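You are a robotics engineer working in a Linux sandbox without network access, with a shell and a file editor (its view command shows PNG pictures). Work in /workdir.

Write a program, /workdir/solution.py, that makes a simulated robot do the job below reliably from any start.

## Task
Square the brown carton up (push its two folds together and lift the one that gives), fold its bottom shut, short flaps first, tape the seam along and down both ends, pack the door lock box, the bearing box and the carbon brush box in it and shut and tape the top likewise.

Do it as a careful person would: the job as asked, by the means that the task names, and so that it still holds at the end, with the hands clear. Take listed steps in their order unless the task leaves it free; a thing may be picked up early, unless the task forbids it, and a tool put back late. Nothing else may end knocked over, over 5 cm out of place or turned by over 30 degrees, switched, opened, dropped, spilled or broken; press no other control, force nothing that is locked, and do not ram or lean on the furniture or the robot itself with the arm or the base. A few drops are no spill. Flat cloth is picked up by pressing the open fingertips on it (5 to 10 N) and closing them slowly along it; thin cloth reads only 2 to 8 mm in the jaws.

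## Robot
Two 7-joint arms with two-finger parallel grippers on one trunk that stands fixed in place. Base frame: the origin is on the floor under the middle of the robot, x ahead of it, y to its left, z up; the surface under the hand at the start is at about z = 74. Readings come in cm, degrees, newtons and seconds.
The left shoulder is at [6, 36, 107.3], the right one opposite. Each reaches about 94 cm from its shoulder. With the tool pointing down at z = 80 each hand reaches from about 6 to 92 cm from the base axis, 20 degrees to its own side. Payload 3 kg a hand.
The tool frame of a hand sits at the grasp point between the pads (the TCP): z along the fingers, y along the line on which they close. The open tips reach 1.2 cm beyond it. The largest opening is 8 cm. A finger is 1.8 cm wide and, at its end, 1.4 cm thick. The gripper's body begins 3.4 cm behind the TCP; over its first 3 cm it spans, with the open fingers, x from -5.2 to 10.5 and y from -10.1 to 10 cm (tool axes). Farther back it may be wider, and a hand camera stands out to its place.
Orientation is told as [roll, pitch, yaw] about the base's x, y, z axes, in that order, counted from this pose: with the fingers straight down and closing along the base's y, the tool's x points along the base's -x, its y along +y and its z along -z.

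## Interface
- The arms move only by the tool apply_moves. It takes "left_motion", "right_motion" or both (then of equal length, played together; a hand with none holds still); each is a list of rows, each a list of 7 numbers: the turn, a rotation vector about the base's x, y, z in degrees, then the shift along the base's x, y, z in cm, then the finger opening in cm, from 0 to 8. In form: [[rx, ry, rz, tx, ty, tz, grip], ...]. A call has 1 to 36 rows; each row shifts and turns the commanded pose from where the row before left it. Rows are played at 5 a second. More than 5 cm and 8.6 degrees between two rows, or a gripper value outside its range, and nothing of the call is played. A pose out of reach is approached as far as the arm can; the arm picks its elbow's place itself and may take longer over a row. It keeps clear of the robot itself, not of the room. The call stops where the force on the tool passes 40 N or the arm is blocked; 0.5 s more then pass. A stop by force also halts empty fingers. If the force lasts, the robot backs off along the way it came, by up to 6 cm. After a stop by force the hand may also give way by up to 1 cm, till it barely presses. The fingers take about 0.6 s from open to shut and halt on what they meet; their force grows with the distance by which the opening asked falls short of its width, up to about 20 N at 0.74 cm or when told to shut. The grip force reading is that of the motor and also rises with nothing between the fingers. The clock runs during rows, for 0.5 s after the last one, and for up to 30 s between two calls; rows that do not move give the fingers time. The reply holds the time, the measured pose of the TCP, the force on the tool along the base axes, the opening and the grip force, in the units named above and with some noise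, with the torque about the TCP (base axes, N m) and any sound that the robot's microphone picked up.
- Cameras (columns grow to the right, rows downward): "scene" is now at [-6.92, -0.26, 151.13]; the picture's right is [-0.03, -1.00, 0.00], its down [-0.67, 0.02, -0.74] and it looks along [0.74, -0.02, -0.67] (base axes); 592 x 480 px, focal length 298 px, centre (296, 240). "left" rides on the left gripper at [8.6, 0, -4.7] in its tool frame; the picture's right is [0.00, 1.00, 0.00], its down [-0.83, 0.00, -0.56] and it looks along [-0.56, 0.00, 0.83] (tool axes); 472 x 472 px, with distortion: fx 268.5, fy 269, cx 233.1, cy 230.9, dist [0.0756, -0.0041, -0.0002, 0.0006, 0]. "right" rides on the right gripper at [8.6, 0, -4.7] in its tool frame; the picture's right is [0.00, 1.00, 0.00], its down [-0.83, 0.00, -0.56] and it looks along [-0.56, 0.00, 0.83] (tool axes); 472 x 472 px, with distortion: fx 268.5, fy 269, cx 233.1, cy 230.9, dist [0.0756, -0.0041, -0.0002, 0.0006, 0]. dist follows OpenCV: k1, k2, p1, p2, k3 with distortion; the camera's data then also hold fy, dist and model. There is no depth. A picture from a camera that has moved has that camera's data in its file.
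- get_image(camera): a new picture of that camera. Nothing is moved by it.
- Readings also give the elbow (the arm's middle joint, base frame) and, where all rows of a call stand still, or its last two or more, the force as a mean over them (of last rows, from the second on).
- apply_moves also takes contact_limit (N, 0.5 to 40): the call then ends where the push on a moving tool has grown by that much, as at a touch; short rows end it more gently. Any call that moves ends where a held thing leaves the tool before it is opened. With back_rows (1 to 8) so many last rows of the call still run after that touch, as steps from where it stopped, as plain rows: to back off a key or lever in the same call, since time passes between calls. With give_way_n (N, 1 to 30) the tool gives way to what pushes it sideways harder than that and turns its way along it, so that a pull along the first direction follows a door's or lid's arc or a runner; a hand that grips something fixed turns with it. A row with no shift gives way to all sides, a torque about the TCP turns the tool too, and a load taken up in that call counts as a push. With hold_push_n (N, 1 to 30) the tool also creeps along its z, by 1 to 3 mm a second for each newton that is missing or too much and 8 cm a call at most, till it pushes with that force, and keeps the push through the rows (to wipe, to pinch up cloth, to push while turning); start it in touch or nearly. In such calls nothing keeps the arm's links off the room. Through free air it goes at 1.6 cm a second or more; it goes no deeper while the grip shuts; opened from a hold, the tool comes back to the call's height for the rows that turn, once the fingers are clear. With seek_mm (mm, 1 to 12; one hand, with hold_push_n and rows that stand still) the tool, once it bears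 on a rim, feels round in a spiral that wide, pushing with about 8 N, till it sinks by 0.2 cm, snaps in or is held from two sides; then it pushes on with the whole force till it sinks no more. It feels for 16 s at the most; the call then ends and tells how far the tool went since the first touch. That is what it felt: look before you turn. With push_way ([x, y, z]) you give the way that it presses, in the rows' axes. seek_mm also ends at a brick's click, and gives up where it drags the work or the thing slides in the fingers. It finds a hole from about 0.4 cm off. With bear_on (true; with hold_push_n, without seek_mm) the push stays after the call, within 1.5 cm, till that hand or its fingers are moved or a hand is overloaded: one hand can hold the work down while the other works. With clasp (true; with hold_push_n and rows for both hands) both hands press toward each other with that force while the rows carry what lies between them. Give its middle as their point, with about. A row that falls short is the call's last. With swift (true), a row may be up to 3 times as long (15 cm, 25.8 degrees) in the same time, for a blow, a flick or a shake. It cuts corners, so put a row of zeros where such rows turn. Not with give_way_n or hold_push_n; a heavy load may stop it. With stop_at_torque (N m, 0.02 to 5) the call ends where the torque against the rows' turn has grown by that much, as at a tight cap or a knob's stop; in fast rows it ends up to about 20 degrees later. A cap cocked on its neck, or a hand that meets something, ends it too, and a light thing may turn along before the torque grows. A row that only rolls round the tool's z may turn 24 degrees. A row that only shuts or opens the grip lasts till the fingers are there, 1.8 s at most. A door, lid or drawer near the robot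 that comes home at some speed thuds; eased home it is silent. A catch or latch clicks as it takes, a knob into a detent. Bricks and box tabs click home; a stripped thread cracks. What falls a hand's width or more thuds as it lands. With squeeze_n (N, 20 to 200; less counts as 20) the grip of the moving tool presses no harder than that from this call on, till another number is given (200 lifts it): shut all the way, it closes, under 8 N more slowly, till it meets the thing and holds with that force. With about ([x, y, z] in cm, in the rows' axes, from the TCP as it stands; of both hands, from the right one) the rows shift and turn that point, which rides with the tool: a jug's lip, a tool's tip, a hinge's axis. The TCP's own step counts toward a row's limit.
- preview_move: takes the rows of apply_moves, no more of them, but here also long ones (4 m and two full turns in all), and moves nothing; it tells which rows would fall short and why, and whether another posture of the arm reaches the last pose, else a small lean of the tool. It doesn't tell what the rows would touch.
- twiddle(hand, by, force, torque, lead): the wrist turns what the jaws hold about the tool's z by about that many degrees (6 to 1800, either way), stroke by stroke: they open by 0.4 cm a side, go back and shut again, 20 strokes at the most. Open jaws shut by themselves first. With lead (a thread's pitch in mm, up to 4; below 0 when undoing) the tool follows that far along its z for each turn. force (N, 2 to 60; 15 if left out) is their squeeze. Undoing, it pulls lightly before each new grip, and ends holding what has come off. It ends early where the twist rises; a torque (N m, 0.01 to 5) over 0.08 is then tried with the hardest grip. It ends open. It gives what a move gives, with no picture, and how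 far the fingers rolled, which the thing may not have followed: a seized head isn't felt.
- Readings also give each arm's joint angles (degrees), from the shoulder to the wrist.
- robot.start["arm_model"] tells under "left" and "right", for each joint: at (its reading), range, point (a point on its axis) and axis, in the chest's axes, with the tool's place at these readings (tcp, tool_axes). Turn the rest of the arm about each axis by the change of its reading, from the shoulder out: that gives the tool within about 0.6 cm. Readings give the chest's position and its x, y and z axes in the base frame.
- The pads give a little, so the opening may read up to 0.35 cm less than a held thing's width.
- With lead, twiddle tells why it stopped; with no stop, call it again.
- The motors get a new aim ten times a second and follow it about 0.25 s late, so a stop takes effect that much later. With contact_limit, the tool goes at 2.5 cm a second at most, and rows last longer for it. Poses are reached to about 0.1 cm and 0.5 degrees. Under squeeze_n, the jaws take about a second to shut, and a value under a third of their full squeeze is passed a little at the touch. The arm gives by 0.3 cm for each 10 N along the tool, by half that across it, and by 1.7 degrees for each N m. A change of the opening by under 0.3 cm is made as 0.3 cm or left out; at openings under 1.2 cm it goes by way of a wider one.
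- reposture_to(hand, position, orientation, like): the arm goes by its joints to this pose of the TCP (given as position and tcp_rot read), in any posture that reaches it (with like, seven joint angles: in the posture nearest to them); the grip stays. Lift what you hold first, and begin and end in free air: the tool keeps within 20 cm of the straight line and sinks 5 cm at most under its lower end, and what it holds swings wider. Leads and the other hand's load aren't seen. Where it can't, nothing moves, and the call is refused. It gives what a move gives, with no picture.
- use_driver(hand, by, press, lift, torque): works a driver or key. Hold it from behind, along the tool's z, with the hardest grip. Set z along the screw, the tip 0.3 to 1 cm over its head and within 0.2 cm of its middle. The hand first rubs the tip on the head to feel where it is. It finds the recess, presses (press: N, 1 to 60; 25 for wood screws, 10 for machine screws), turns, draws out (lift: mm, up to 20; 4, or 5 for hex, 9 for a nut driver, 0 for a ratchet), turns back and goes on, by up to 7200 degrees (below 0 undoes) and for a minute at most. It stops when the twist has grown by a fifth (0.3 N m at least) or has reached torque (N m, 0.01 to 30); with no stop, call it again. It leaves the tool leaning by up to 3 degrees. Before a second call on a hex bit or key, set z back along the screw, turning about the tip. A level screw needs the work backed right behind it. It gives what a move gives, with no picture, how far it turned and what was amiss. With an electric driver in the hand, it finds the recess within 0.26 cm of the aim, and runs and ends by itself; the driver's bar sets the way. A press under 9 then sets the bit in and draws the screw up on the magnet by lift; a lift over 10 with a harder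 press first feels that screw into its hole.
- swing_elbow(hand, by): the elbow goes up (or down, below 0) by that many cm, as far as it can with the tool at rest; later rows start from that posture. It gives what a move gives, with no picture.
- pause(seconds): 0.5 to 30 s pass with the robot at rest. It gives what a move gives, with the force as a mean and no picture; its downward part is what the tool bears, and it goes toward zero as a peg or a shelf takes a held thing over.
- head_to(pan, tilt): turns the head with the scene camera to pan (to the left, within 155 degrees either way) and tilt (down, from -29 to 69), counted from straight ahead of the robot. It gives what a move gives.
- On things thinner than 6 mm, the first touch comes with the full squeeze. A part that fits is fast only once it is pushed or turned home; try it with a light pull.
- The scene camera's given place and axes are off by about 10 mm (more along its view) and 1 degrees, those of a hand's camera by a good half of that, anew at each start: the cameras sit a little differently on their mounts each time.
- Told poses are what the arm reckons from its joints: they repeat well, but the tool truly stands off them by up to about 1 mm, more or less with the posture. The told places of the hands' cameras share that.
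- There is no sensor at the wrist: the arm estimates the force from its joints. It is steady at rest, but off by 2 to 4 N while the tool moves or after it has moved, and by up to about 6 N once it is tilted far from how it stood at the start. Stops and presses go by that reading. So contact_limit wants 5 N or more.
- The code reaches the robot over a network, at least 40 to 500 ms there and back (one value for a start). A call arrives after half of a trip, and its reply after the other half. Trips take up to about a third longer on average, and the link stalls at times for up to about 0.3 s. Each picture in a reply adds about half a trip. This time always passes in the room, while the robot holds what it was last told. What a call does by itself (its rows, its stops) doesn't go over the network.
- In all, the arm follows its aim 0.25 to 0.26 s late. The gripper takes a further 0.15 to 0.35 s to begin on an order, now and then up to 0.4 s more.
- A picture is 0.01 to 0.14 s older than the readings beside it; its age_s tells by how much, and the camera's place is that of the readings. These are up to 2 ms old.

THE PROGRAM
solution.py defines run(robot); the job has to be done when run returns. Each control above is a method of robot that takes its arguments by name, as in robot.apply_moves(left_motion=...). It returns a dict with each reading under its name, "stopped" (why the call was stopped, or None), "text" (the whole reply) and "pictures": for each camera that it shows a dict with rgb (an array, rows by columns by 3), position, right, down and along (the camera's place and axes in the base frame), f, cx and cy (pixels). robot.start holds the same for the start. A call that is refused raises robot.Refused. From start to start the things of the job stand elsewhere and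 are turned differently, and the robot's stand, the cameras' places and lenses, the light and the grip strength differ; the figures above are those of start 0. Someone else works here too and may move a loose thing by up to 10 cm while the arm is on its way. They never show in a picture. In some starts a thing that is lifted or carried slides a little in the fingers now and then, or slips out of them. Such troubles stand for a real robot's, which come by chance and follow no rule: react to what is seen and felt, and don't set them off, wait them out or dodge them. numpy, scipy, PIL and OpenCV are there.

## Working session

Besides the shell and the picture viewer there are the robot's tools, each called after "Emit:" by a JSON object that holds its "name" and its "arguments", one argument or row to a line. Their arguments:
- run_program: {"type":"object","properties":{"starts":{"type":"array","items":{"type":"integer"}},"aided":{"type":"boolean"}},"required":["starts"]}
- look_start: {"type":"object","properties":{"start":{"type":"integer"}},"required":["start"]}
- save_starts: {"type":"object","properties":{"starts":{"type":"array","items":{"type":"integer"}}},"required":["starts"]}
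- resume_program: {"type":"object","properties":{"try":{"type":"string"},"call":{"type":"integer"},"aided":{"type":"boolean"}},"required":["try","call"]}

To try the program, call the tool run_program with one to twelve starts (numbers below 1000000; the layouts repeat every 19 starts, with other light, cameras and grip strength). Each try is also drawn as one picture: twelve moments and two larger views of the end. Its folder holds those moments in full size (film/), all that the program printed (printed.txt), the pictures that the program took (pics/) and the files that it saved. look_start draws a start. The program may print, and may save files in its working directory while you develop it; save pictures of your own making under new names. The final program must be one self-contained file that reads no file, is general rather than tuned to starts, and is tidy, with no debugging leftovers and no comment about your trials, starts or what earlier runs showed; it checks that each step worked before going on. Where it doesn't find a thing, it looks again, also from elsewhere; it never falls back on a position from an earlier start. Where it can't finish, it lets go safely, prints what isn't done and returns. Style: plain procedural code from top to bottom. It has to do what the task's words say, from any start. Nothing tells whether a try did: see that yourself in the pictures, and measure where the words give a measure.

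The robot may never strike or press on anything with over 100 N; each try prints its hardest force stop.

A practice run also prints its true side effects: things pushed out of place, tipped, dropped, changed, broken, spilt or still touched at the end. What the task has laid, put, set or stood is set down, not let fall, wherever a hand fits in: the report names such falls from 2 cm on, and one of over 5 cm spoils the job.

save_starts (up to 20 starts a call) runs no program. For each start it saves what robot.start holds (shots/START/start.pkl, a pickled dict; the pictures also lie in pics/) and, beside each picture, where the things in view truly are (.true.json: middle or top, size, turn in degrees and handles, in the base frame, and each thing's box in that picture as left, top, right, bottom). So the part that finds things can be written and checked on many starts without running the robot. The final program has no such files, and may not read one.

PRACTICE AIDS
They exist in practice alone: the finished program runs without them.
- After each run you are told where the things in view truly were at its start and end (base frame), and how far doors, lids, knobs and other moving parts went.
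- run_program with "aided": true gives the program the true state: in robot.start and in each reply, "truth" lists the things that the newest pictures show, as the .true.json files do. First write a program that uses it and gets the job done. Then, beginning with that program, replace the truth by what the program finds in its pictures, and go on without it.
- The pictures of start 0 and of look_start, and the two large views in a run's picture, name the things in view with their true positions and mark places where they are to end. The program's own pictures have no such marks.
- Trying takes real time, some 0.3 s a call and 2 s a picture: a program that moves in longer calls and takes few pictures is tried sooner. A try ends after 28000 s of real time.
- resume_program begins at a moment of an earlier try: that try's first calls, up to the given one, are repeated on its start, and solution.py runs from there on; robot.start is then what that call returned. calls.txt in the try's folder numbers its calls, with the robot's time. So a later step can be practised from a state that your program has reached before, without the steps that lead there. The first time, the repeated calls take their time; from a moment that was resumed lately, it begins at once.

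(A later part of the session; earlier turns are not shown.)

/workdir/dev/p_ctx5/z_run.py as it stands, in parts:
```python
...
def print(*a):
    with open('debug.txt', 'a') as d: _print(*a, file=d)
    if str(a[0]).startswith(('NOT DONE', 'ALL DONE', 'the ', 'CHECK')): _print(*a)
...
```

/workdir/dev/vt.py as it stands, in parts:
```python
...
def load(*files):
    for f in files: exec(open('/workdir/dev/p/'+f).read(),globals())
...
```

Emit:
{"name": "run_program", "arguments": {
  "starts": [125,126,127,128,129,130,131,132,133,135]
}}

```text
start 125: the program ran to its end; ended at 740 s after 323 calls; force stops 0; side effects: none; picture: runs/073_start125/film.png
truly, at the start (base frame, cm): brown carton middle [67.9, -20.1, 74.2], turned -48.0 degrees; door lock box middle [59.2, 9.2, 76.0], turned -82.0 degrees; brown carton inside top [64.6, -23.1, 81.3], turned -48.0 degrees; bearing box middle [76.4, 11.0, 75.0], turned 64.0 degrees; carbon brush box middle [65.0, 22.1, 75.3], turned -9.0 degrees; brown carton left bottom flap middle [59.8, -23.4, 74.8], turned to 0.0 degrees (shut 90.0, open 0.0); brown carton front bottom flap middle [61.5, -25.9, 74.2], turned to 0.0 degrees (shut 90.0, open 0.0); brown carton left wall middle [65.9, -17.9, 74.8], turned to 2.0 degrees (shut 90.0, open 0.0); brown carton back bottom flap middle [71.0, -36.3, 75.1], turned to 0.0 degrees (shut 90.0, open 0.0); brown carton left top flap middle [72.0, -12.3, 74.8], turned to 0.0 degrees (shut 90.0, open 0.0); brown carton front top flap middle [74.3, -14.3, 74.2], turned to 0.0 degrees (shut 90.0, open 0.0); brown carton back wall middle [77.4, -30.4, 75.1], turned to 178.0 degrees (shut 90.0, open 0.0)
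truly, at the end (base frame, cm): brown carton middle [63.9, -2.7, 79.2], turned -1.0 degrees; brown carton back top flap middle [64.4, -13.5, 84.3], turned to 90.2 degrees (shut 90.0, open 0.0); brown carton left top flap middle [57.5, -9.6, 83.9], turned to 90.0 degrees (shut 90.0, open 0.0); brown carton back wall middle [64.3, -17.0, 79.2], turned to 92.7 degrees (shut 90.0, open 0.0)
truly, parts that move: brown carton left bottom flap turns from 90 (shut) to 0 (open) degrees: 0 at the start, 0 to 168.3 on the way, 89.7 at the end; brown carton front bottom flap turns from 90 (shut) to 0 (open) degrees: 0 at the start, -0.2 to 90.3 on the way, 90 at the end; brown carton left wall turns from 90 (shut) to 0 (open) degrees: 2 at the start, 2 to 135 on the way, 87.3 at the end; brown carton back bottom flap turns from 90 (shut) to 0 (open) degrees: 0 at the start, 0 to 90.4 on the way, 90 at the end; brown carton left top flap turns from 90 (shut) to 0 (open) degrees: 0 at the start, -99.5 to 168.6 on the way, 90 at the end; brown carton front top flap turns from 90 (shut) to 0 (open) degrees: 0 at the start, -98.5 to 90.4 on the way, 90.3 at the end; brown carton back wall turns from 90 (shut) to 0 (open) degrees: 178 at the start, 45 to 178 on the way, 92.7 at the end; brown carton back top flap turns from 90 (shut) to 0 (open) degrees: 0 at the start, -98.6 to 90.3 on the way, 90.2 at the end
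ALL DONE 739.6

start 126: the program ran to its end; ended at 887 s after 366 calls; force stops 0; side effects: none; picture: runs/073_start126/film.png
truly, at the start (base frame, cm): brown carton middle [70.3, -5.8, 74.2], turned -105.0 degrees; door lock box middle [78.6, 14.2, 76.0], turned -178.0 degrees; brown carton inside top [65.9, -4.6, 81.3], turned -105.0 degrees; bearing box middle [71.2, 21.2, 75.0], turned -96.0 degrees; carbon brush box middle [71.3, 34.7, 75.3], turned 18.0 degrees; brown carton back wall middle [66.6, -19.3, 75.1], turned to 178.0 degrees (shut 90.0, open 0.0); brown carton back top flap middle [75.0, -21.5, 75.1], turned to 0.0 degrees (shut 90.0, open 0.0); brown carton back bottom flap middle [58.3, -17.0, 75.1], turned to 0.0 degrees (shut 90.0, open 0.0); red tape gun middle [72.9, -44.6, 76.9], turned 10.0 degrees; brown carton front top flap middle [78.6, -8.0, 74.2], turned to 0.0 degrees (shut 90.0, open 0.0); brown carton front bottom flap middle [61.9, -3.5, 74.2], turned to 0.0 degrees (shut 90.0, open 0.0); brown carton left wall middle [71.0, -2.8, 74.8], turned to 2.0 degrees (shut 90.0, open 0.0); brown carton left bottom flap middle [63.1, -0.7, 74.8], turned to 0.0 degrees (shut 90.0, open 0.0); brown carton left top flap middle [79.0, -5.0, 74.8], turned to 0.0 degrees (shut 90.0, open 0.0)
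truly, at the end (base frame, cm): brown carton middle [63.8, 4.0, 79.2], turned -1.0 degrees; red tape gun middle [73.2, -44.6, 76.9], turned 10.0 degrees
truly, parts that move: brown carton back wall turns from 90 (shut) to 0 (open) degrees: 178 at the start, 45 to 178 on the way, 92.7 at the end; brown carton back top flap turns from 90 (shut) to 0 (open) degrees: 0 at the start, -99.5 to 90.3 on the way, 90.1 at the end; brown carton back bottom flap turns from 90 (shut) to 0 (open) degrees: 0 at the start, 0 to 90.4 on the way, 90 at the end; brown carton front top flap turns from 90 (shut) to 0 (open) degrees: 0 at the start, -99.1 to 90.3 on the way, 90.3 at the end; brown carton front bottom flap turns from 90 (shut) to 0 (open) degrees: 0 at the start, -0.1 to 90.3 on the way, 90 at the end; brown carton left wall turns from 90 (shut) to 0 (open) degrees: 2 at the start, 2 to 135 on the way, 87.3 at the end; brown carton left bottom flap turns from 90 (shut) to 0 (open) degrees: 0 at the start, 0 to 166 on the way, 89.7 at the end; brown carton left top flap turns from 90 (shut) to 0 (open) degrees: 0 at the start, -97.5 to 167.7 on the way, 90 at the end
the tape gun slid in the fingers
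the door lock box slipped from the fingers
ALL DONE 886.8

start 127: the program ran to its end; ended at 786 s after 336 calls; force stops 0; side effects: none; picture: runs/073_start127/film.png
truly, at the start (base frame, cm): brown carton middle [68.4, -7.2, 74.2], turned -89.0 degrees; door lock box middle [60.4, 18.7, 76.0], turned -15.0 degrees; brown carton inside top [64.0, -7.3, 81.3], turned -89.0 degrees; bearing box middle [76.6, 14.8, 75.0], turned 44.0 degrees; carbon brush box middle [83.6, 31.3, 75.3], turned -51.0 degrees; brown carton back bottom flap middle [60.1, -21.4, 75.1], turned to 0.0 degrees (shut 90.0, open 0.0); brown carton right bottom flap middle [60.6, -24.4, 74.4], turned to -0.0 degrees (shut 90.0, open 0.0); brown carton front bottom flap middle [59.8, -7.4, 74.2], turned to 0.0 degrees (shut 90.0, open 0.0); brown carton left bottom flap middle [60.1, -4.4, 74.8], turned to 0.0 degrees (shut 90.0, open 0.0); brown carton back wall middle [68.7, -21.2, 75.1], turned to 178.0 degrees (shut 90.0, open 0.0); brown carton left wall middle [68.4, -4.2, 74.8], turned to 2.0 degrees (shut 90.0, open 0.0); brown carton back top flap middle [77.4, -21.1, 75.1], turned to 0.0 degrees (shut 90.0, open 0.0); brown carton front top flap middle [77.1, -7.1, 74.2], turned to 0.0 degrees (shut 90.0, open 0.0); brown carton left top flap middle [76.6, -4.1, 74.8], turned to 0.0 degrees (shut 90.0, open 0.0); red tape gun middle [78.4, -40.1, 76.9], turned 24.0 degrees
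truly, at the end (base frame, cm): brown carton middle [64.1, 8.9, 79.2], turned -1.0 degrees; brown carton front top flap middle [64.1, 5.4, 84.3], turned to 90.3 degrees (shut 90.0, open 0.0); brown carton left top flap middle [57.6, 1.9, 83.9], turned to 90.1 degrees (shut 90.0, open 0.0); brown carton left wall middle [54.0, 1.9, 79.2], turned to 88.2 degrees (shut 90.0, open 0.0)
truly, parts that move: brown carton back bottom flap turns from 90 (shut) to 0 (open) degrees: 0 at the start, 0 to 90.4 on the way, 90.1 at the end; brown carton right bottom flap turns from 90 (shut) to 0 (open) degrees: -0 at the start, -0 to 166.3 on the way, 89.7 at the end; brown carton front bottom flap turns from 90 (shut) to 0 (open) degrees: 0 at the start, -0.4 to 90.3 on the way, 90.1 at the end; brown carton left bottom flap turns from 90 (shut) to 0 (open) degrees: 0 at the start, 0 to 165.6 on the way, 89.7 at the end; brown carton back wall turns from 90 (shut) to 0 (open) degrees: 178 at the start, 45 to 178 on the way, 91.8 at the end; brown carton left wall turns from 90 (shut) to 0 (open) degrees: 2 at the start, 2 to 135 on the way, 88.2 at the end; brown carton back top flap turns from 90 (shut) to 0 (open) degrees: 0 at the start, -101 to 90.4 on the way, 90.2 at the end; brown carton front top flap turns from 90 (shut) to 0 (open) degrees: 0 at the start, -98.2 to 90.4 on the way, 90.3 at the end
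ALL DONE 785.9

start 128: the program ran to its end; ended at 874 s after 369 calls; force stops 0; side effects: none; picture: runs/073_start128/film.png
truly, at the start (base frame, cm): brown carton middle [69.6, -15.4, 74.2], turned -66.0 degrees; door lock box middle [80.2, 3.8, 76.0], turned 89.0 degrees; brown carton inside top [65.6, -17.3, 81.3], turned -66.0 degrees; bearing box middle [55.7, 16.5, 75.0], turned 96.0 degrees; carbon brush box middle [65.2, 5.6, 75.3], turned -100.0 degrees; brown carton back bottom flap middle [67.5, -31.7, 75.1], turned to 0.0 degrees (shut 90.0, open 0.0); brown carton front bottom flap middle [61.7, -19.0, 74.2], turned to 0.0 degrees (shut 90.0, open 0.0); brown carton left bottom flap middle [60.9, -16.1, 74.8], turned to 0.0 degrees (shut 90.0, open 0.0); brown carton right bottom flap middle [69.1, -34.3, 74.4], turned to -0.0 degrees (shut 90.0, open 0.0); brown carton back wall middle [75.4, -28.2, 75.1], turned to 178.0 degrees (shut 90.0, open 0.0); brown carton left wall middle [68.4, -12.7, 74.8], turned to 2.0 degrees (shut 90.0, open 0.0); brown carton back top flap middle [83.2, -24.7, 75.1], turned to 0.0 degrees (shut 90.0, open 0.0); brown carton left top flap middle [75.9, -9.3, 74.8], turned to 0.0 degrees (shut 90.0, open 0.0); brown carton front top flap middle [77.5, -11.9, 74.2], turned to 0.0 degrees (shut 90.0, open 0.0)
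truly, at the end (base frame, cm): brown carton middle [64.1, -1.3, 79.2], turned -1.0 degrees
truly, parts that move: brown carton back bottom flap turns from 90 (shut) to 0 (open) degrees: 0 at the start, -1.4 to 90.3 on the way, 90 at the end; brown carton front bottom flap turns from 90 (shut) to 0 (open) degrees: 0 at the start, -1.4 to 90.3 on the way, 90.1 at the end; brown carton left bottom flap turns from 90 (shut) to 0 (open) degrees: 0 at the start, 0 to 169.5 on the way, 89.7 at the end; brown carton right bottom flap turns from 90 (shut) to 0 (open) degrees: -0 at the start, -0 to 166.6 on the way, 89.7 at the end; brown carton back wall turns from 90 (shut) to 0 (open) degrees: 178 at the start, 45 to 178 on the way, 91.2 at the end; brown carton left wall turns from 90 (shut) to 0 (open) degrees: 2 at the start, 2 to 135 on the way, 88.8 at the end; brown carton back top flap turns from 90 (shut) to 0 (open) degrees: 0 at the start, -101.2 to 90.4 on the way, 90.2 at the end; brown carton left top flap turns from 90 (shut) to 0 (open) degrees: 0 at the start, -99.3 to 167.6 on the way, 90.1 at the end
ALL DONE 873.7

start 129: the program ran to its end; ended at 783 s after 323 calls; force stops 0; side effects: none; picture: runs/073_start129/film.png
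truly, at the start (base frame, cm): brown carton middle [72.9, -14.0, 74.2], turned -118.0 degrees; door lock box middle [78.6, 14.5, 76.0], turned -93.0 degrees; brown carton inside top [68.9, -11.9, 81.3], turned -118.0 degrees; bearing box middle [56.9, 5.0, 75.0], turned -28.0 degrees; carbon brush box middle [73.2, 26.8, 75.3], turned -133.0 degrees; brown carton right bottom flap middle [57.7, -25.2, 74.4], turned to -0.0 degrees (shut 90.0, open 0.0); brown carton back bottom flap middle [58.7, -22.3, 75.1], turned to 0.0 degrees (shut 90.0, open 0.0); brown carton back wall middle [66.4, -26.3, 75.1], turned to 178.0 degrees (shut 90.0, open 0.0); brown carton back top flap middle [74.0, -30.4, 75.1], turned to 0.0 degrees (shut 90.0, open 0.0); brown carton front bottom flap middle [65.2, -9.9, 74.2], turned to 0.0 degrees (shut 90.0, open 0.0); brown carton left bottom flap middle [67.0, -7.5, 74.8], turned to 0.0 degrees (shut 90.0, open 0.0); brown carton left wall middle [74.3, -11.3, 74.8], turned to 2.0 degrees (shut 90.0, open 0.0); brown carton front top flap middle [80.5, -18.0, 74.2], turned to 0.0 degrees (shut 90.0, open 0.0); brown carton left top flap middle [81.6, -15.1, 74.8], turned to 0.0 degrees (shut 90.0, open 0.0)
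truly, at the end (base frame, cm): brown carton middle [63.7, 1.5, 79.2], turned -1.0 degrees
truly, parts that move: brown carton right bottom flap turns from 90 (shut) to 0 (open) degrees: -0 at the start, -0 to 164.6 on the way, 89.7 at the end; brown carton back bottom flap turns from 90 (shut) to 0 (open) degrees: 0 at the start, 0 to 90.4 on the way, 90.1 at the end; brown carton back wall turns from 90 (shut) to 0 (open) degrees: 178 at the start, 45 to 178 on the way, 91.7 at the end; brown carton back top flap turns from 90 (shut) to 0 (open) degrees: 0 at the start, -100.4 to 90.4 on the way, 90.2 at the end; brown carton front bottom flap turns from 90 (shut) to 0 (open) degrees: 0 at the start, -0.2 to 90.4 on the way, 90.1 at the end; brown carton left bottom flap turns from 90 (shut) to 0 (open) degrees: 0 at the start, 0 to 165.5 on the way, 89.7 at the end; brown carton left wall turns from 90 (shut) to 0 (open) degrees: 2 at the start, 2 to 135 on the way, 88.3 at the end; brown carton front top flap turns from 90 (shut) to 0 (open) degrees: 0 at the start, -98.4 to 90.4 on the way, 90.3 at the end
ALL DONE 782.8

start 130: the program ran to its end; ended at 744 s after 336 calls; force stops 0; side effects: none; picture: runs/073_start130/film.png
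truly, at the start (base frame, cm): brown carton middle [69.6, -18.4, 74.2], turned -51.0 degrees; door lock box middle [62.8, -0.8, 76.0], turned -179.0 degrees; brown carton inside top [66.2, -21.3, 81.3], turned -51.0 degrees; bearing box middle [73.0, -0.2, 75.0], turned 3.0 degrees; carbon brush box middle [67.3, 14.2, 75.3], turned -37.0 degrees; brown carton left bottom flap middle [61.3, -21.3, 74.8], turned to 0.0 degrees (shut 90.0, open 0.0); brown carton left top flap middle [74.1, -10.9, 74.8], turned to 0.0 degrees (shut 90.0, open 0.0); brown carton front bottom flap middle [63.0, -23.9, 74.2], turned to 0.0 degrees (shut 90.0, open 0.0); brown carton front top flap middle [76.3, -12.9, 74.2], turned to 0.0 degrees (shut 90.0, open 0.0); brown carton left wall middle [67.7, -16.1, 74.8], turned to 2.0 degrees (shut 90.0, open 0.0); brown carton back bottom flap middle [71.9, -34.7, 75.1], turned to 0.0 degrees (shut 90.0, open 0.0)
truly, at the end (base frame, cm): brown carton middle [63.7, -2.6, 79.2], turned -1.0 degrees; brown carton back top flap middle [64.1, -13.4, 84.3], turned to 90.2 degrees (shut 90.0, open 0.0); brown carton left top flap middle [57.3, -9.6, 83.9], turned to 90.0 degrees (shut 90.0, open 0.0); brown carton back wall middle [64.0, -17.0, 79.2], turned to 91.9 degrees (shut 90.0, open 0.0)
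truly, parts that move: brown carton left bottom flap turns from 90 (shut) to 0 (open) degrees: 0 at the start, 0 to 168 on the way, 89.7 at the end; brown carton left top flap turns from 90 (shut) to 0 (open) degrees: 0 at the start, -98.1 to 165.8 on the way, 90 at the end; brown carton front bottom flap turns from 90 (shut) to 0 (open) degrees: 0 at the start, 0 to 90.3 on the way, 90 at the end; brown carton front top flap turns from 90 (shut) to 0 (open) degrees: 0 at the start, -98.4 to 90.4 on the way, 90.3 at the end; brown carton left wall turns from 90 (shut) to 0 (open) degrees: 2 at the start, 2 to 135 on the way, 88.1 at the end; brown carton back bottom flap turns from 90 (shut) to 0 (open) degrees: 0 at the start, 0 to 90.4 on the way, 90 at the end; brown carton back wall turns from 90 (shut) to 0 (open) degrees: 178 at the start, 45 to 178 on the way, 91.9 at the end; brown carton back top flap turns from 90 (shut) to 0 (open) degrees: 0 at the start, -98.9 to 90.3 on the way, 90.2 at the end
ALL DONE 743.6

start 131: the program ran to its end; ended at 768 s after 354 calls; force stops 0; side effects: none; picture: runs/073_start131/film.png
truly, at the start (base frame, cm): brown carton middle [75.6, -16.2, 74.2], turned -123.0 degrees; door lock box middle [68.1, 13.5, 76.0], turned -76.0 degrees; brown carton inside top [71.8, -13.8, 81.3], turned -123.0 degrees; bearing box middle [65.8, 1.3, 75.0], turned -97.0 degrees; carbon brush box middle [87.4, 8.9, 75.3], turned 104.0 degrees; brown carton back bottom flap middle [60.7, -23.2, 75.1], turned to 0.0 degrees (shut 90.0, open 0.0); brown carton back wall middle [67.9, -27.9, 75.1], turned to 178.0 degrees (shut 90.0, open 0.0); brown carton front bottom flap middle [68.4, -11.5, 74.2],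 turned to 0.0 degrees (shut 90.0, open 0.0); brown carton back top flap middle [75.1, -32.7, 75.1], turned to 0.0 degrees (shut 90.0, open 0.0); brown carton left bottom flap middle [70.3, -9.2, 74.8], turned to 0.0 degrees (shut 90.0, open 0.0); brown carton left wall middle [77.2, -13.7, 74.8], turned to 2.0 degrees (shut 90.0, open 0.0); brown carton front top flap middle [82.8, -21.0, 74.2], turned to 0.0 degrees (shut 90.0, open 0.0); brown carton left top flap middle [84.1, -18.2, 74.8], turned to 0.0 degrees (shut 90.0, open 0.0); red tape gun middle [84.7, -47.7, 76.9], turned 36.0 degrees
truly, at the end (base frame, cm): brown carton middle [68.9, 1.6, 79.2], turned 0.0 degrees
truly, parts that move: brown carton back bottom flap turns from 90 (shut) to 0 (open) degrees: 0 at the start, 0 to 90.4 on the way, 90 at the end; brown carton back wall turns from 90 (shut) to 0 (open) degrees: 178 at the start, 45 to 178 on the way, 91.4 at the end; brown carton front bottom flap turns from 90 (shut) to 0 (open) degrees: 0 at the start, -0.1 to 90.3 on the way, 90 at the end; brown carton back top flap turns from 90 (shut) to 0 (open) degrees: 0 at the start, -96.9 to 90.3 on the way, 90.2 at the end; brown carton left bottom flap turns from 90 (shut) to 0 (open) degrees: 0 at the start, 0 to 166.3 on the way, 89.7 at the end; brown carton left wall turns from 90 (shut) to 0 (open) degrees: 2 at the start, 2 to 135 on the way, 88.6 at the end; brown carton front top flap turns from 90 (shut) to 0 (open) degrees: 0 at the start, -98.8 to 90.4 on the way, 90.3 at the end; brown carton left top flap turns from 90 (shut) to 0 (open) degrees: 0 at the start, -98 to 166.8 on the way, 90 at the end
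the carbon brush box slipped from the fingers
ALL DONE 768.5

start 132: the program ran to its end; ended at 851 s after 363 calls; force stops 0; side effects: none; picture: runs/073_start132/film.png
truly, at the start (base frame, cm): brown carton middle [74.1, -21.1, 74.2], turned -103.0 degrees; door lock box middle [78.8, -1.9, 76.0], turned -66.0 degrees; brown carton inside top [69.7, -20.1, 81.3], turned -103.0 degrees; bearing box middle [64.4, 15.0, 75.0], turned 71.0 degrees; carbon brush box middle [58.7, -0.1, 75.3], turned 49.0 degrees; brown carton back bottom flap middle [62.5, -32.7, 75.1], turned to 0.0 degrees (shut 90.0, open 0.0); brown carton back wall middle [70.9, -34.7, 75.1], turned to 178.0 degrees (shut 90.0, open 0.0); brown carton front bottom flap middle [65.7, -19.1, 74.2], turned to 0.0 degrees (shut 90.0, open 0.0); brown carton left bottom flap middle [66.8, -16.3, 74.8], turned to 0.0 degrees (shut 90.0, open 0.0); brown carton left wall middle [74.8, -18.2, 74.8], turned to 2.0 degrees (shut 90.0, open 0.0); brown carton back top flap middle [79.3, -36.7, 75.1], turned to 0.0 degrees (shut 90.0, open 0.0); brown carton front top flap middle [82.5, -23.1, 74.2], turned to 0.0 degrees (shut 90.0, open 0.0); brown carton left top flap middle [82.8, -20.0, 74.8], turned to 0.0 degrees (shut 90.0, open 0.0)
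truly, at the end (base frame, cm): brown carton middle [64.0, -7.4, 79.2], turned -1.0 degrees; brown carton back top flap middle [64.2, -18.2, 84.3], turned to 90.1 degrees (shut 90.0, open 0.0); brown carton left top flap middle [57.5, -14.4, 83.9], turned to 90.0 degrees (shut 90.0, open 0.0); brown carton back wall middle [64.2, -21.8, 79.2], turned to 92.0 degrees (shut 90.0, open 0.0); brown carton left wall middle [53.9, -14.5, 79.2], turned to 88.0 degrees (shut 90.0, open 0.0)
truly, parts that move: brown carton back bottom flap turns from 90 (shut) to 0 (open) degrees: 0 at the start, 0 to 90.4 on the way, 90 at the end; brown carton back wall turns from 90 (shut) to 0 (open) degrees: 178 at the start, 45 to 178 on the way, 92 at the end; brown carton front bottom flap turns from 90 (shut) to 0 (open) degrees: 0 at the start, -0.2 to 90.3 on the way, 90 at the end; brown carton left bottom flap turns from 90 (shut) to 0 (open) degrees: 0 at the start, 0 to 169 on the way, 89.7 at the end; brown carton left wall turns from 90 (shut) to 0 (open) degrees: 2 at the start, 2 to 135 on the way, 88 at the end; brown carton back top flap turns from 90 (shut) to 0 (open) degrees: 0 at the start, -100.7 to 90.3 on the way, 90.1 at the end; brown carton front top flap turns from 90 (shut) to 0 (open) degrees: 0 at the start, -97.2 to 90.4 on the way, 90.3 at the end; brown carton left top flap turns from 90 (shut) to 0 (open) degrees: 0 at the start, -101.5 to 165.8 on the way, 90 at the end
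the bearing box slipped from the fingers
ALL DONE 850.7

start 133: the program ran to its end; ended at 525 s after 248 calls; force stops 0; side effects: door lock box was let fall 2 cm into its place; picture: runs/073_start133/film.png
truly, at the start (base frame, cm): brown carton middle [72.6, -25.1, 74.2], turned -67.0 degrees; door lock box middle [61.1, -6.4, 76.0], turned 73.0 degrees; brown carton inside top [68.5, -26.8, 81.3], turned -67.0 degrees; bearing box middle [73.2, -2.5, 75.0], turned 52.0 degrees; carbon brush box middle [78.8, 14.0, 75.3], turned 53.0 degrees; brown carton left bottom flap middle [63.9, -25.5, 74.8], turned to 0.0 degrees (shut 90.0, open 0.0); brown carton front bottom flap middle [64.7, -28.4, 74.2], turned to 0.0 degrees (shut 90.0, open 0.0); brown carton left wall middle [71.5, -22.3, 74.8], turned to 2.0 degrees (shut 90.0, open 0.0); brown carton back bottom flap middle [70.1, -41.3, 75.1], turned to 0.0 degrees (shut 90.0, open 0.0); brown carton left top flap middle [79.1, -19.1, 74.8], turned to 0.0 degrees (shut 90.0, open 0.0); brown carton front top flap middle [80.6, -21.7, 74.2], turned to 0.0 degrees (shut 90.0, open 0.0); brown carton back wall middle [78.1, -37.9, 75.1], turned to 178.0 degrees (shut 90.0, open 0.0)
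truly, at the end (base frame, cm): brown carton middle [72.1, -13.2, 79.2], turned -91.0 degrees; door lock box middle [66.0, -13.4, 76.4], turned 180.0 degrees; bearing box middle [66.4, -13.3, 79.4], turned 90.0 degrees; carbon brush box middle [66.4, -13.4, 81.7], turned 0.0 degrees; brown carton front top flap middle [74.8, -13.3, 86.7], turned to -48.4 degrees (shut 90.0, open 0.0); brown carton back top flap middle [55.1, -13.2, 86.7], turned to -48.1 degrees (shut 90.0, open 0.0); brown carton left top flap middle [65.1, -0.4, 86.3], turned to -48.6 degrees (shut 90.0, open 0.0); brown carton right top flap middle [64.8, -26.2, 86.2], turned to -50.2 degrees (shut 90.0, open 0.0); brown carton back wall middle [57.8, -13.3, 79.2], turned to 91.5 degrees (shut 90.0, open 0.0); brown carton left wall middle [65.2, -3.1, 79.2], turned to 88.5 degrees (shut 90.0, open 0.0); brown carton right wall middle [64.7, -23.5, 79.2], turned to 88.5 degrees (shut 90.0, open 0.0); brown carton front bottom flap middle [68.6, -13.2, 74.2], turned to 90.1 degrees (shut 90.0, open 0.0); brown carton left bottom flap middle [65.2, -6.7, 74.6], turned to 89.8 degrees (shut 90.0, open 0.0); brown carton right bottom flap middle [64.7, -19.9, 74.6], turned to 89.8 degrees (shut 90.0, open 0.0); brown carton back bottom flap middle [61.3, -13.4, 74.2], turned to 90.0 degrees (shut 90.0, open 0.0)
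truly, parts that move: brown carton left bottom flap turns from 90 (shut) to 0 (open) degrees: 0 at the start, 0 to 164.9 on the way, 89.8 at the end; brown carton front bottom flap turns from 90 (shut) to 0 (open) degrees: 0 at the start, -0.5 to 90.3 on the way, 90.1 at the end; brown carton left wall turns from 90 (shut) to 0 (open) degrees: 2 at the start, 2 to 135 on the way, 88.5 at the end; brown carton back bottom flap turns from 90 (shut) to 0 (open) degrees: 0 at the start, 0 to 90.3 on the way, 90 at the end; brown carton left top flap turns from 90 (shut) to 0 (open) degrees: 0 at the start, -97.8 to 0 on the way, -48.6 at the end; brown carton front top flap turns from 90 (shut) to 0 (open) degrees: 0 at the start, -98.5 to 0.8 on the way, -48.4 at the end; brown carton back wall turns from 90 (shut) to 0 (open) degrees: 178 at the start, 45 to 178 on the way, 91.5 at the end; brown carton back top flap turns from 90 (shut) to 0 (open) degrees: 0 at the start, -96.8 to 2 on the way, -48.1 at the end
NOT DONE: pack the boxes - Trouble('a hand fell 22 cm short of its aim') | line ['pack_boxes:1376', 'find_carton:630', 'travel:211', 'go:193']

start 135: the program ran to its end; ended at 759 s after 357 calls; force stops 0; side effects: none; picture: runs/073_start135/film.png
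truly, at the start (base frame, cm): brown carton middle [63.7, -15.4, 74.2], turned -93.0 degrees; door lock box middle [65.0, 3.3, 76.0], turned -115.0 degrees; brown carton inside top [59.3, -15.1, 81.3], turned -93.0 degrees; bearing box middle [81.3, 19.5, 75.0], turned 3.0 degrees; carbon brush box middle [67.5, 20.8, 75.3], turned -14.0 degrees; brown carton back bottom flap middle [54.4, -28.9, 75.1], turned to 0.0 degrees (shut 90.0, open 0.0); brown carton front bottom flap middle [55.1, -14.9, 74.2], turned to 0.0 degrees (shut 90.0, open 0.0); brown carton back wall middle [63.0, -29.3, 75.1], turned to 178.0 degrees (shut 90.0, open 0.0); brown carton left bottom flap middle [55.6, -12.0, 74.8], turned to 0.0 degrees (shut 90.0, open 0.0); brown carton left wall middle [63.9, -12.4, 74.8], turned to 2.0 degrees (shut 90.0, open 0.0); brown carton back top flap middle [71.7, -29.8, 75.1], turned to 0.0 degrees (shut 90.0, open 0.0); brown carton front top flap middle [72.3, -15.8, 74.2], turned to 0.0 degrees (shut 90.0, open 0.0); brown carton left top flap middle [72.1, -12.8, 74.8], turned to 0.0 degrees (shut 90.0, open 0.0)
truly, at the end (base frame, cm): brown carton middle [64.0, 1.3, 79.2], turned 0.0 degrees
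truly, parts that move: brown carton back bottom flap turns from 90 (shut) to 0 (open) degrees: 0 at the start, 0 to 90.4 on the way, 90.1 at the end; brown carton front bottom flap turns from 90 (shut) to 0 (open) degrees: 0 at the start, -0.2 to 90.3 on the way, 90.1 at the end; brown carton back wall turns from 90 (shut) to 0 (open) degrees: 178 at the start, 45 to 178 on the way, 91.3 at the end; brown carton left bottom flap turns from 90 (shut) to 0 (open) degrees: 0 at the start, 0 to 165.5 on the way, 89.7 at the end; brown carton left wall turns from 90 (shut) to 0 (open) degrees: 2 at the start, 2 to 135 on the way, 88.7 at the end; brown carton back top flap turns from 90 (shut) to 0 (open) degrees: 0 at the start, -99.7 to 90.3 on the way, 90.2 at the end; brown carton front top flap turns from 90 (shut) to 0 (open) degrees: 0 at the start, -98 to 90.4 on the way, 90.3 at the end; brown carton left top flap turns from 90 (shut) to 0 (open) degrees: 0 at the start, -100.1 to 164.4 on the way, 90 at the end
the door lock box slipped from the fingers
the carbon brush box slipped from the fingers
ALL DONE 759.0
```

```bash
cd /workdir/runs/073_start133; sed -n '/^# 8/,$p' debug.txt | grep -v "see find" | cut -c1-200 | sed -E 's/stopped in row ([0-9]+) \((left|right) hand\): the force on the tool changed.*/TOUCH\1/' | head -80
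```

```text
# 8 pack the boxes call 203 t 448.1
      c204 apply t451.6 | l [55.5, 1.5, 113.9] F[-2, -1, 2] w8.0 | r [43.9, -45.0, 108.0] F[1, 2, 1] w8.0  
      c205 apply t454.5 | l [76.2, 21.4, 96.5] F[-2, 0, 1] w8.0 | r [44.0, -44.9, 108.0] F[0, 0, 0] w8.0  
      c207 apply t458.3 | l [80.7, 20.4, 84.9] F[1, 1, 0] w8.0 | r [44.0, -44.9, 108.0] F[0, 1, -1] w8.0  
  see still_at door lock box [80.8 20.3] 90.5 share 1.00 [] moved [ 0.1 -0.1]  
      c209 apply t459.5 | l [80.8, 20.4, 79.8] F[-1, 0, 2] w8.0 | r [44.0, -44.9, 108.0] F[0, 2, -1] w8.0  
      c210 apply t461.3 | l [80.7, 20.5, 76.8] F[-2, -1, 1] w8.0 | r [44.0, -44.9, 108.0] F[0, 2, -1] w8.0  
      c211 apply t463.3 | l [80.7, 20.5, 76.8] F[-3, -1, 0] w5.06 | r [44.0, -44.9, 108.0] F[0, 2, -1] w8.0  
      c213 apply t465.1 | l [80.7, 20.5, 81.3] F[0, -1, 0] w5.06 | r [44.0, -44.9, 108.0] F[0, 2, 0] w8.0  
  seat door lock box 0.301 0.997
      c215 apply t469.9 | l [66.2, -13.4, 86.7] F[-2, -1, 2] w5.06 | r [44.0, -45.0, 108.0] F[-1, 0, 0] w8.0  
      c216 apply t474.7 | l [66.2, -13.4, 80.4] F[-1, 0, 0] w5.06 | r [44.0, -45.0, 108.0] F[-1, 0, 0] w8.0  
      c217 apply t477.9 | l [66.2, -13.4, 96.4] F[0, 0, 2] w6.86 | r [44.0, -45.0, 108.0] F[-2, 0, -1] w8.0  
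      c219 apply t481.2 | l [68.0, 25.0, 96.0] F[-3, 0, -1] w7.96 | r [44.0, -44.9, 108.0] F[-1, 0, 0] w8.0  
      c221 apply t483.3 | l [70.8, 24.7, 83.7] F[0, -2, 0] w7.96 | r [44.0, -45.0, 108.0] F[-1, 1, 0] w8.0  
  see still_at bearing box [70.9 24.6] -89.9 share 0.99 [] moved [ 0.1 -0.1]  
      c223 apply t484.5 | l [70.9, 24.7, 78.7] F[0, 0, 2] w7.96 | r [44.0, -44.9, 108.0] F[-1, 0, 0] w8.0  
      c224 apply t486.3 | l [70.9, 24.7, 75.6] F[-1, -1, 2] w7.96 | r [44.0, -44.9, 108.0] F[-1, 0, 0] w8.0  
      c225 apply t487.9 | l [70.9, 24.7, 75.7] F[0, -1, 2] w5.16 | r [44.0, -44.9, 108.0] F[-1, 0, 0] w8.0  
      c227 apply t489.6 | l [70.8, 24.7, 80.2] F[-4, 0, 0] w5.16 | r [44.0, -44.9, 108.0] F[-1, 0, 0] w8.0  
  seat bearing box 0.144 0.991
      c229 apply t493.7 | l [66.2, -13.3, 85.7] F[-4, 1, 1] w5.16 | r [44.0, -44.9, 108.0] F[0, 0, -1] w8.0  
      c230 apply t497.9 | l [66.3, -13.3, 80.5] F[1, 0, 3] w5.16 | r [44.0, -44.9, 108.0] F[0, 0, -1] w8.0  
      c231 apply t501.1 | l [66.3, -13.3, 96.4] F[-1, 0, 1] w6.96 | r [44.0, -44.9, 108.0] F[0, -1, 0] w8.0  
      c233 apply t504.0 | l [59.0, 17.5, 96.2] F[-1, -1, 3] w7.96 | r [44.0, -44.9, 108.0] F[-1, 0, 0] w8.0  
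      c235 apply t506.2 | l [61.8, 16.5, 83.8] F[-1, -1, 2] w6.56 | r [44.0, -45.0, 108.0] F[0, 0, 0] w8.0  
  see still_at carbon brush box [61.8 16.6] 0.1 share 1.00 [] moved [0. 0.]  
      c237 apply t507.4 | l [61.8, 16.5, 78.7] F[-1, 1, 3] w6.56 | r [44.0, -44.9, 108.0] F[-1, 0, 0] w8.0  
      c238 apply t509.2 | l [61.8, 16.5, 75.7] F[-2, 0, 3] w6.56 | r [44.0, -44.9, 108.0] F[0, 1, 0] w8.0  
      c239 apply t510.8 | l [61.8, 16.5, 75.7] F[-2, 0, 3] w3.87 | r [44.0, -44.9, 108.0] F[0, 0, -1] w8.0  
      c241 apply t512.5 | l [61.7, 16.6, 80.2] F[-1, 0, 0] w3.87 | r [44.0, -44.9, 108.0] F[0, 1, -1] w8.0  
  seat carbon brush box 0.168 0.994
      c243 apply t516.4 | l [66.2, -13.4, 85.6] F[0, 0, 1] w3.87 | r [44.0, -44.9, 108.0] F[0, 0, -1] w8.0  
      c244 apply t520.1 | l [66.3, -13.4, 82.0] F[-2, 2, 4] w3.87 | r [44.0, -44.9, 108.0] F[1, 1, -1] w8.0  TOUCH15
      c245 apply t523.4 | l [66.2, -13.3, 96.4] F[-1, 0, 1] w5.67 | r [44.0, -44.9, 108.0] F[1, 1, -2] w8.0  
      c247 apply t524.8 | l [66.2, -13.2, 107.0] F[0, 0, 2] w5.67 | r [44.0, -44.9, 108.0] F[2, -1, 0] w8.0  
NOT DONE: pack the boxes - Trouble('a hand fell 22 cm short of its aim') | line ['pack_boxes:1376', 'find_carton:630', 'travel:211', 'go:193']
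trouble t525 | l [66.2, -13.2, 107.0] F[0, 0, 2] w5.67 q[35, 59, 13, 28, -11, 94, 41] | r [44.0, -44.9, 108.0] F[2, -1, 0] w8.0 q[-36, -30, 21, 145, 12, 64, -23] 
   gun None
```

```bash
cd /workdir/runs/073_start133; tail -3 calls.txt; python - <<'E'
import pickle,sys
def loadall(p):
    out=[]
    with open(p,'rb') as f:
        while True:
            try: out.append(pickle.load(f))
            except EOFError: return out
L=loadall('log.pkl'); print({k:v for k,v in L[-1]['reply'].items() if k not in('arm_model',)})
print(L[-1]['state']['on table'], L[-2]['reply']['left_joint angles'])
S=loadall('stages.pkl')[-1][2]; print(S['spot'],S['edge'],S['left edge'],S['on table'])
E
grep -n "fall\|short" /workdir/runs/*/debug.txt | grep -v "short in" | cut -c1-260 | tail -12
```

```text
246 523.5 s get_image
247 524.8 s apply_moves
248 524.9 s get_image
{'stopped': None, 'time': 524.8, 'left_position': [66.23, -13.22, 107.05], 'left_tcp_rot': [-0.1, 0.0, -0.1], 'left_wrist_force': [-0.5, 0.5, 2.3], 'left_moment': [-0.03, -0.14, -0.2], 'left_gripper_width': 5.67, 'left_grip_force': 0.0, 'left_joint angles': [35.4, 58.6, 13.1, 27.7, -11.1, 94.1, 41.4], 'left_elbow': [30.32, 16.39, 116.91], 'left hand out of reach, approached as far as the arm can': 'row 3 (row 3: the arm is stretched; short by 1.0 cm and 0.0 degrees)', 'right_position': [44.03, -44.94, 107.97], 'right_tcp_rot': [0.2, -0.1, 0.0], 'right_wrist_force': [2.0, -1.3, -0.1], 'right_moment': [0.14, 0.09, -0.09], 'right_gripper_width': 8.0, 'right_grip_force': 0.1, 'right_joint angles': [-35.9, -30.2, 20.6, 145.4, 11.7, 63.5, -23.1], 'right_elbow': [0.19, -28.21, 138.5], "left joints allow a turn about the tool's z of": [250.0, -80.0], "right joints allow a turn about the tool's z of": [180.0, -250.0], 'chest position':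 [0.05, 0.0, 107.29], 'chest axes': [[1.0, 0.0, -0.0002], [0.0, 1.0, 0.0], [0.0002, 0.0, 1.0]], 'head pan, tilt': [-7.6, 43.8]}
{} [31.4, 52.7, 14.6, 54.6, -12.0, 74.0, 43.7]
(array([ 68.75, -14.5 ,   0.  ]), 0.0) 56.25 29.5 {'door lock box': ((array([80.75, 20.5 ,  0.  ]), 90.0), (np.float64(9.2), np.float64(5.2), 4.0)), 'bearing box': ((array([70.75, 24.5 ,  0.  ]), 0.0), (np.float64(5.2), np.float64(5.2), 2.0)), 'carbon brush box': ((array([61.75, 16.5 ,  0.  ]), 0.0), (np.float64(7.5), np.float64(4.0), 2.6))}
/workdir/runs/054_start101/debug.txt:85:a hand fell 23 cm short of its aim
/workdir/runs/056_start101/debug.txt:53:a hand fell 23 cm short of its aim
/workdir/runs/056_start101/debug.txt:58:a hand fell 23 cm short of its aim
/workdir/runs/056_start101/debug.txt:63:a hand fell 23 cm short of its aim
/workdir/runs/056_start101/debug.txt:68:a hand fell 23 cm short of its aim
/workdir/runs/056_start101/debug.txt:73:a hand fell 23 cm short of its aim
/workdir/runs/056_start101/debug.txt:78:a hand fell 23 cm short of its aim
/workdir/runs/056_start101/debug.txt:83:a hand fell 23 cm short of its aim
/workdir/runs/056_start101/debug.txt:88:a hand fell 23 cm short of its aim
/workdir/runs/058_start112/debug.txt:376:a hand fell 11 cm short of its aim
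/workdir/runs/069_start114/debug.txt:30:NOT DONE: pack the boxes - Trouble('a hand fell 3 cm short of its aim') | line ['pack_boxes:1365', 'pack:862', 'take_box:760', 'draw_box:750', 'slide:733', 'go:197']
/workdir/runs/073_start133/debug.txt:274:NOT DONE: pack the boxes - Trouble('a hand fell 22 cm short of its aim') | line ['pack_boxes:1376', 'find_carton:630', 'travel:211', 'go:193']
```

```bash
cd /workdir/runs; for d in 073_* 058_start112; do grep -E -B3 "slipped|slid in" $d/debug.txt | grep -E "left the tool|slipped|slid|seat" | cut -c1-150 | sed "s/^/$d /" | sed -E 's/F\[[^]]*\]//g; s/: the held.*//' ; done; for d in 073_*; do echo $d $(grep -c "^tape" $d/debug.txt) $(grep "^tape" $d/debug.txt | tr -d '[].' | awk '{m=99; for(i=2;i<=NF;i++) if($i<m) m=$i; printf "%s ", m}') $(grep "^touch" $d/debug.txt | awk '{printf "%.2f ", $2}') $(grep -E "seat tape" $d/debug.txt | awk '{printf "%s ", $NF}') "| minshare" $(grep -E "see (find|still_at) tape gun" $d/debug.txt | awk '{for(i=1;i<NF;i++) if($i=="share") printf "%s ", $(i+1)}'); done
```

```text
073_start126   seat tape gun 0.551 0.848
073_start126 the tape gun slid in the fingers
073_start126   seat door lock box 0.403 0.928
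073_start126       c232 apply t557.7 | l [56.3, 37.7, 97.3]  w0.0 | r [44.0, -45.0, 108.0]  w8.0  stopped in row 5 (left hand)
073_start126 the door lock box slipped from the fingers
073_start131       c55 apply t89.8 | l [77.8, 12.0, 80.2]  w2.89 | r [57.8, -38.6, 115.5]  w8.02  stopped in row 5 (left hand)
073_start131 the carbon brush box slipped from the fingers
073_start132       c245 apply t564.6 | l [56.1, 17.4, 80.2]  w4.16 | r [43.9, -44.9, 107.9]  w8.01  stopped in row 5 (left hand)
073_start132 the bearing box slipped from the fingers
073_start135   seat door lock box 0.401 0.997
073_start135       c49 apply t75.8 | l [65.6, 9.3, 81.4]  w0.0 | r [57.9, -38.5, 115.5]  w8.0  stopped in row 7 (left hand)
073_start135 the door lock box slipped from the fingers
073_start135       c253 apply t523.1 | l [57.1, 25.0, 80.2]  w2.34 | r [44.0, -45.0, 108.0]  w7.97  stopped in row 5 (left hand)
073_start135 the carbon brush box slipped from the fingers
058_start112   seat bearing box 0.132 0.996
058_start112       c234 apply t517.2 | l [71.0, 21.5, 95.7]  w0.0 | r [44.0, -45.0, 108.0]  w8.0 thud stopped in row 7 (left hand)
058_start112 the bearing box slipped from the fingers
058_start112       c324 apply t714.5 | l [62.3, -5.7, 86.2]  w7.01 | r [81.6, -14.8, 106.5]  w0.0 thud stopped in row 7 (right hand)
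058_start112 a held thing slipped from the fingers
073_start125 2 60 55 1.33 1.40 0.974 0.959 0.974 0.962 | minshare 0.89 0.60 0.80 0.86 0.67 0.88 0.80 0.64
073_start126 3 2 56 62 1.12 1.04 0.99 0.848 0.995 0.957 0.994 0.948 | minshare 0.84 0.75 0.86 0.79 0.75 0.87 0.73 0.75 0.87 0.73 0.75
073_start127 2 53 49 1.06 1.09 0.999 0.99 1.0 0.995 | minshare 0.81 0.66 0.66 0.84 0.66 0.66 0.79 0.66
073_start128 2 58 56 1.17 1.31 0.991 0.997 1.0 0.997 | minshare 0.89 0.44 0.88 0.40 0.71 0.84 0.44 0.77 0.84 0.40 0.85 0.39
073_start129 2 60 60 1.13 1.22 0.976 0.976 0.973 0.973 | minshare 0.80 0.76 0.71 0.80 0.76 0.75 0.87 0.75
073_start130 2 61 57 1.26 1.24 1.0 0.996 0.998 0.993 | minshare 0.89 0.41 0.86 0.86 0.40 0.85 0.87 0.40
073_start131 2 54 54 1.16 1.11 0.999 0.996 1.0 0.995 | minshare 0.89 0.35 0.54 0.93 0.41 0.52 0.89 0.41
073_start132 2 54 47 0.94 0.25 0.998 0.99 0.991 0.983 | minshare 0.88 0.47 0.78 0.88 0.69 0.87 0.89 0.62
073_start133 1 55 1.25 0.983 0.982 | minshare 0.90 0.81 0.69
073_start135 2 62 62 1.32 1.16 0.997 0.94 0.994 0.941 | minshare 0.90 0.75 0.94 0.88 0.75 0.94 0.90 0.75
```

```bash
cd /workdir/runs; for d in 073_start126 073_start135 058_start112 073_start132; do grep -E -A4 "box slipped" $d/debug.txt | grep -E "see find" | cut -c1-120 | sed "s/^/$d /"; grep "^spot" $d/debug.txt | cut -c1-70; done; sed -n '/^# 5/,/^# 6/p' 073_start126/debug.txt | grep -v "see fi" | sed -E 's/ q\[[^]]*\]//g' | cut -c1-170 | sed -n '8,36p'; grep -B3 -A3 "^touch 0.2" 073_start132/debug.txt | cut -c1-200
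```

```text
073_start126   see find door lock box [63.5 29.8] 95.5 share 0.83 [] moved [ 7.2 -7.8]  
spot (array([64.25     , -3.2953347,  0.       ]), 0.0) 51.75 49.75 {'
073_start135   see find door lock box [65.1  7.5] 42.6 share 0.99 [] moved [-0.5 -1.8]  
073_start135   see find door lock box [64.7  7.9] 42.7 share 0.56 [] moved [-0.9 -1.4]  
073_start135   see find carbon brush box [57.  24.7] -0.9 share 0.91 [] moved [-0.1 -0.3]  
073_start135   see find carbon brush box [56.8 24.6] 11.2 share 0.37 [] moved [-0.2 -0.4]  
spot (array([64., -6.,  0.]), 0.0) 51.5 39.5 {'door lock box': ((array
058_start112   see find bearing box [71.1 26.1] -90.6 share 0.97 [] moved [0.1 4.6]  
spot (array([69., -6.,  0.]), 0.0) 56.5 39.25 {'door lock box': ((arra
073_start132   see find bearing box [56.  17.4] 181.3 share 0.99 [] moved [-0.1 -0.1]  
073_start132   see find bearing box [55.2 17.5] 56.9 share 0.26 [] moved [-0.9  0.1]  
spot (array([ 64. , -14.5,   0. ]), 0.0) 51.5 29.5 {'door lock box': (
      c108 apply t264.5 | l [58.1, -3.5, 92.8] F[1, 0, 17] w6.83 | r [69.6, -46.8, 78.9] F[0, 1, 1] w4.95  
      c109 apply t266.5 | l [58.1, -3.5, 92.8] F[0, 1, 18] w6.83 | r [69.6, -46.9, 75.9] F[0, 1, 2] w4.95  
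      c110 apply t268.3 | l [58.1, -3.5, 92.8] F[0, 1, 18] w6.83 | r [69.6, -46.9, 76.0] F[2, 1, 4] w2.18  
      c111 pause t269.7 | l [58.1, -3.5, 92.8] F[0, 1, 18] w6.83 | r [69.6, -46.9, 76.0] F[-2, 1, 7] w2.18  
      c113 apply t272.0 | l [58.1, -3.5, 92.8] F[-1, 1, 19] w6.83 | r [69.5, -46.9, 80.4] F[0, 0, -3] w2.18  
  seat tape gun 0.554 0.99
      c115 apply t274.4 | l [58.1, -3.5, 92.8] F[0, 1, 18] w6.83 | r [66.8, -46.8, 83.0] F[0, 0, -3] w2.18  
      c116 apply t275.4 | l [58.1, -3.5, 92.8] F[0, 1, 18] w6.83 | r [66.8, -46.8, 83.0] F[0, 0, -3] w2.18  
      c117 apply t280.0 | l [58.1, -3.5, 92.8] F[0, 1, 18] w6.83 | r [64.8, -27.2, 114.7] F[0, -1, -4] w2.18  
      c118 apply t283.1 | l [58.1, -3.5, 92.8] F[0, 0, 18] w6.86 | r [78.9, -2.3, 113.0] F[1, -1, -4] w2.18  
  seat tape gun 0.551 0.848
the tape gun slid in the fingers
      c120 apply t287.6 | l [58.1, -3.5, 92.8] F[-1, 2, 19] w6.86 | r [78.8, -24.2, 123.1] F[1, 0, -3] w2.18  
      c121 apply t289.1 | l [58.2, -3.4, 101.9] F[1, 1, -3] w6.94 | r [78.9, -24.2, 123.1] F[1, 0, -3] w2.18  
      c122 apply t292.7 | l [43.9, 35.0, 108.0] F[0, -1, -1] w7.96 | r [78.9, -24.2, 123.1] F[0, 0, -4] w2.18  
      c123 apply t297.5 | l [43.9, 35.0, 108.0] F[0, 0, 0] w7.96 | r [69.7, -46.8, 80.3] F[1, 1, -3] w2.18  
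      c124 apply t300.7 | l [43.9, 35.0, 108.0] F[-1, 0, 0] w7.96 | r [69.8, -46.9, 76.0] F[1, -2, 0] w2.18  
      c125 apply t304.8 | l [43.9, 35.0, 108.0] F[0, 0, 0] w7.96 | r [69.7, -46.9, 87.8] F[1, -2, 1] w4.99  
      c126 apply t309.0 | l [43.9, 35.0, 108.0] F[1, 0, 0] w7.96 | r [44.6, -5.0, 102.2] F[-1, 0, 0] w8.0  
      c128 apply t312.8 | l [54.9, 10.6, 120.8] F[1, -1, -1] w7.96 | r [54.9, -17.4, 120.8] F[1, 0, 2] w8.0  
tape [ 2.  2.  2. 26. 19.  2.  4.  6.  2.  3.  4.  2.  2.]
      c131 apply t317.6 | l [58.0, -3.4, 101.9] F[1, 1, -1] w6.94 | r [54.9, -17.4, 120.7] F[0, 0, 1] w8.0  
      c132 apply t322.0 | l [58.1, -3.5, 92.8] F[1, 0, 18] w6.83 | r [54.8, -17.4, 120.8] F[1, 0, 1] w8.0  
      c133 apply t323.6 | l [58.1, -3.5, 92.8] F[1, 0, 19] w6.83 | r [54.8, -17.3, 120.8] F[1, 0, 1] w8.0  
      c135 apply t327.4 | l [58.1, -3.5, 92.8] F[1, 0, 18] w6.86 | r [66.2, -44.3, 104.4] F[0, -1, -1] w8.0  
      c137 apply t331.1 | l [58.1, -3.6, 92.8] F[2, -1, 18] w6.86 | r [69.8, -46.8, 85.0] F[1, 2, 1] w4.99  
  see still_at tape gun [ 69.5 -46.8] 10.3 share 0.87 [] moved [-0.3  0. ]  
      c139 apply t333.0 | l [58.1, -3.6, 92.8] F[1, 0, 18] w6.86 | r [69.8, -46.8, 79.0] F[0, 1, 1] w4.99  
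      c140 apply t335.1 | l [58.1, -3.6, 92.8] F[1, 0, 19] w6.86 | r [69.8, -46.8, 75.9] F[1, 0, 0] w4.99  
far wall t774 | l [57.3, -14.9, 85.9] F[-2, 3, 23] w6.92 q[36, 40, 13, 98, -78, 35, 108] | r [76.7, -14.3, 99.3] F[6, 0, -6] w2.21 q[-5, 42, 11, 86, 77, 74, 48] rip
      c337 apply t777.7 | l [57.3, -14.9, 85.9] F[-2, 3, 23] w6.92 | r [73.6, -14.2, 105.2] F[0, -1, -5] w2.18 rip 
      c338 apply t782.0 | l [57.3, -14.9, 86.0] F[0, 2, 5] w6.97 | r [73.7, -14.3, 102.9] F[2, -1, -3] w2.18 rip stopped in row 18 (right hand): the force on the tool changed by as much as was asked; 
touch 0.2534670290027208
      c339 apply t783.1 | l [57.3, -14.9, 85.9] F[0, 1, 22] w6.97 | r [73.7, -14.3, 103.0] F[1, -1, -4] w2.18  
      c340 apply t788.8 | l [57.3, -14.9, 85.9] F[0, 1, 22] w6.97 | r [62.9, -14.0, 102.5] F[1, 0, 4] w2.39 rip 
third t789 | l [57.3, -14.9, 85.9] F[0, 1, 22] w6.97 q[36, 40, 13, 99, -78, 35, 108] | r [62.9, -14.0, 102.5] F[1, 0, 4] w2.39 q[-9, 17, 15, 121, 89, 71, 17] rip
```

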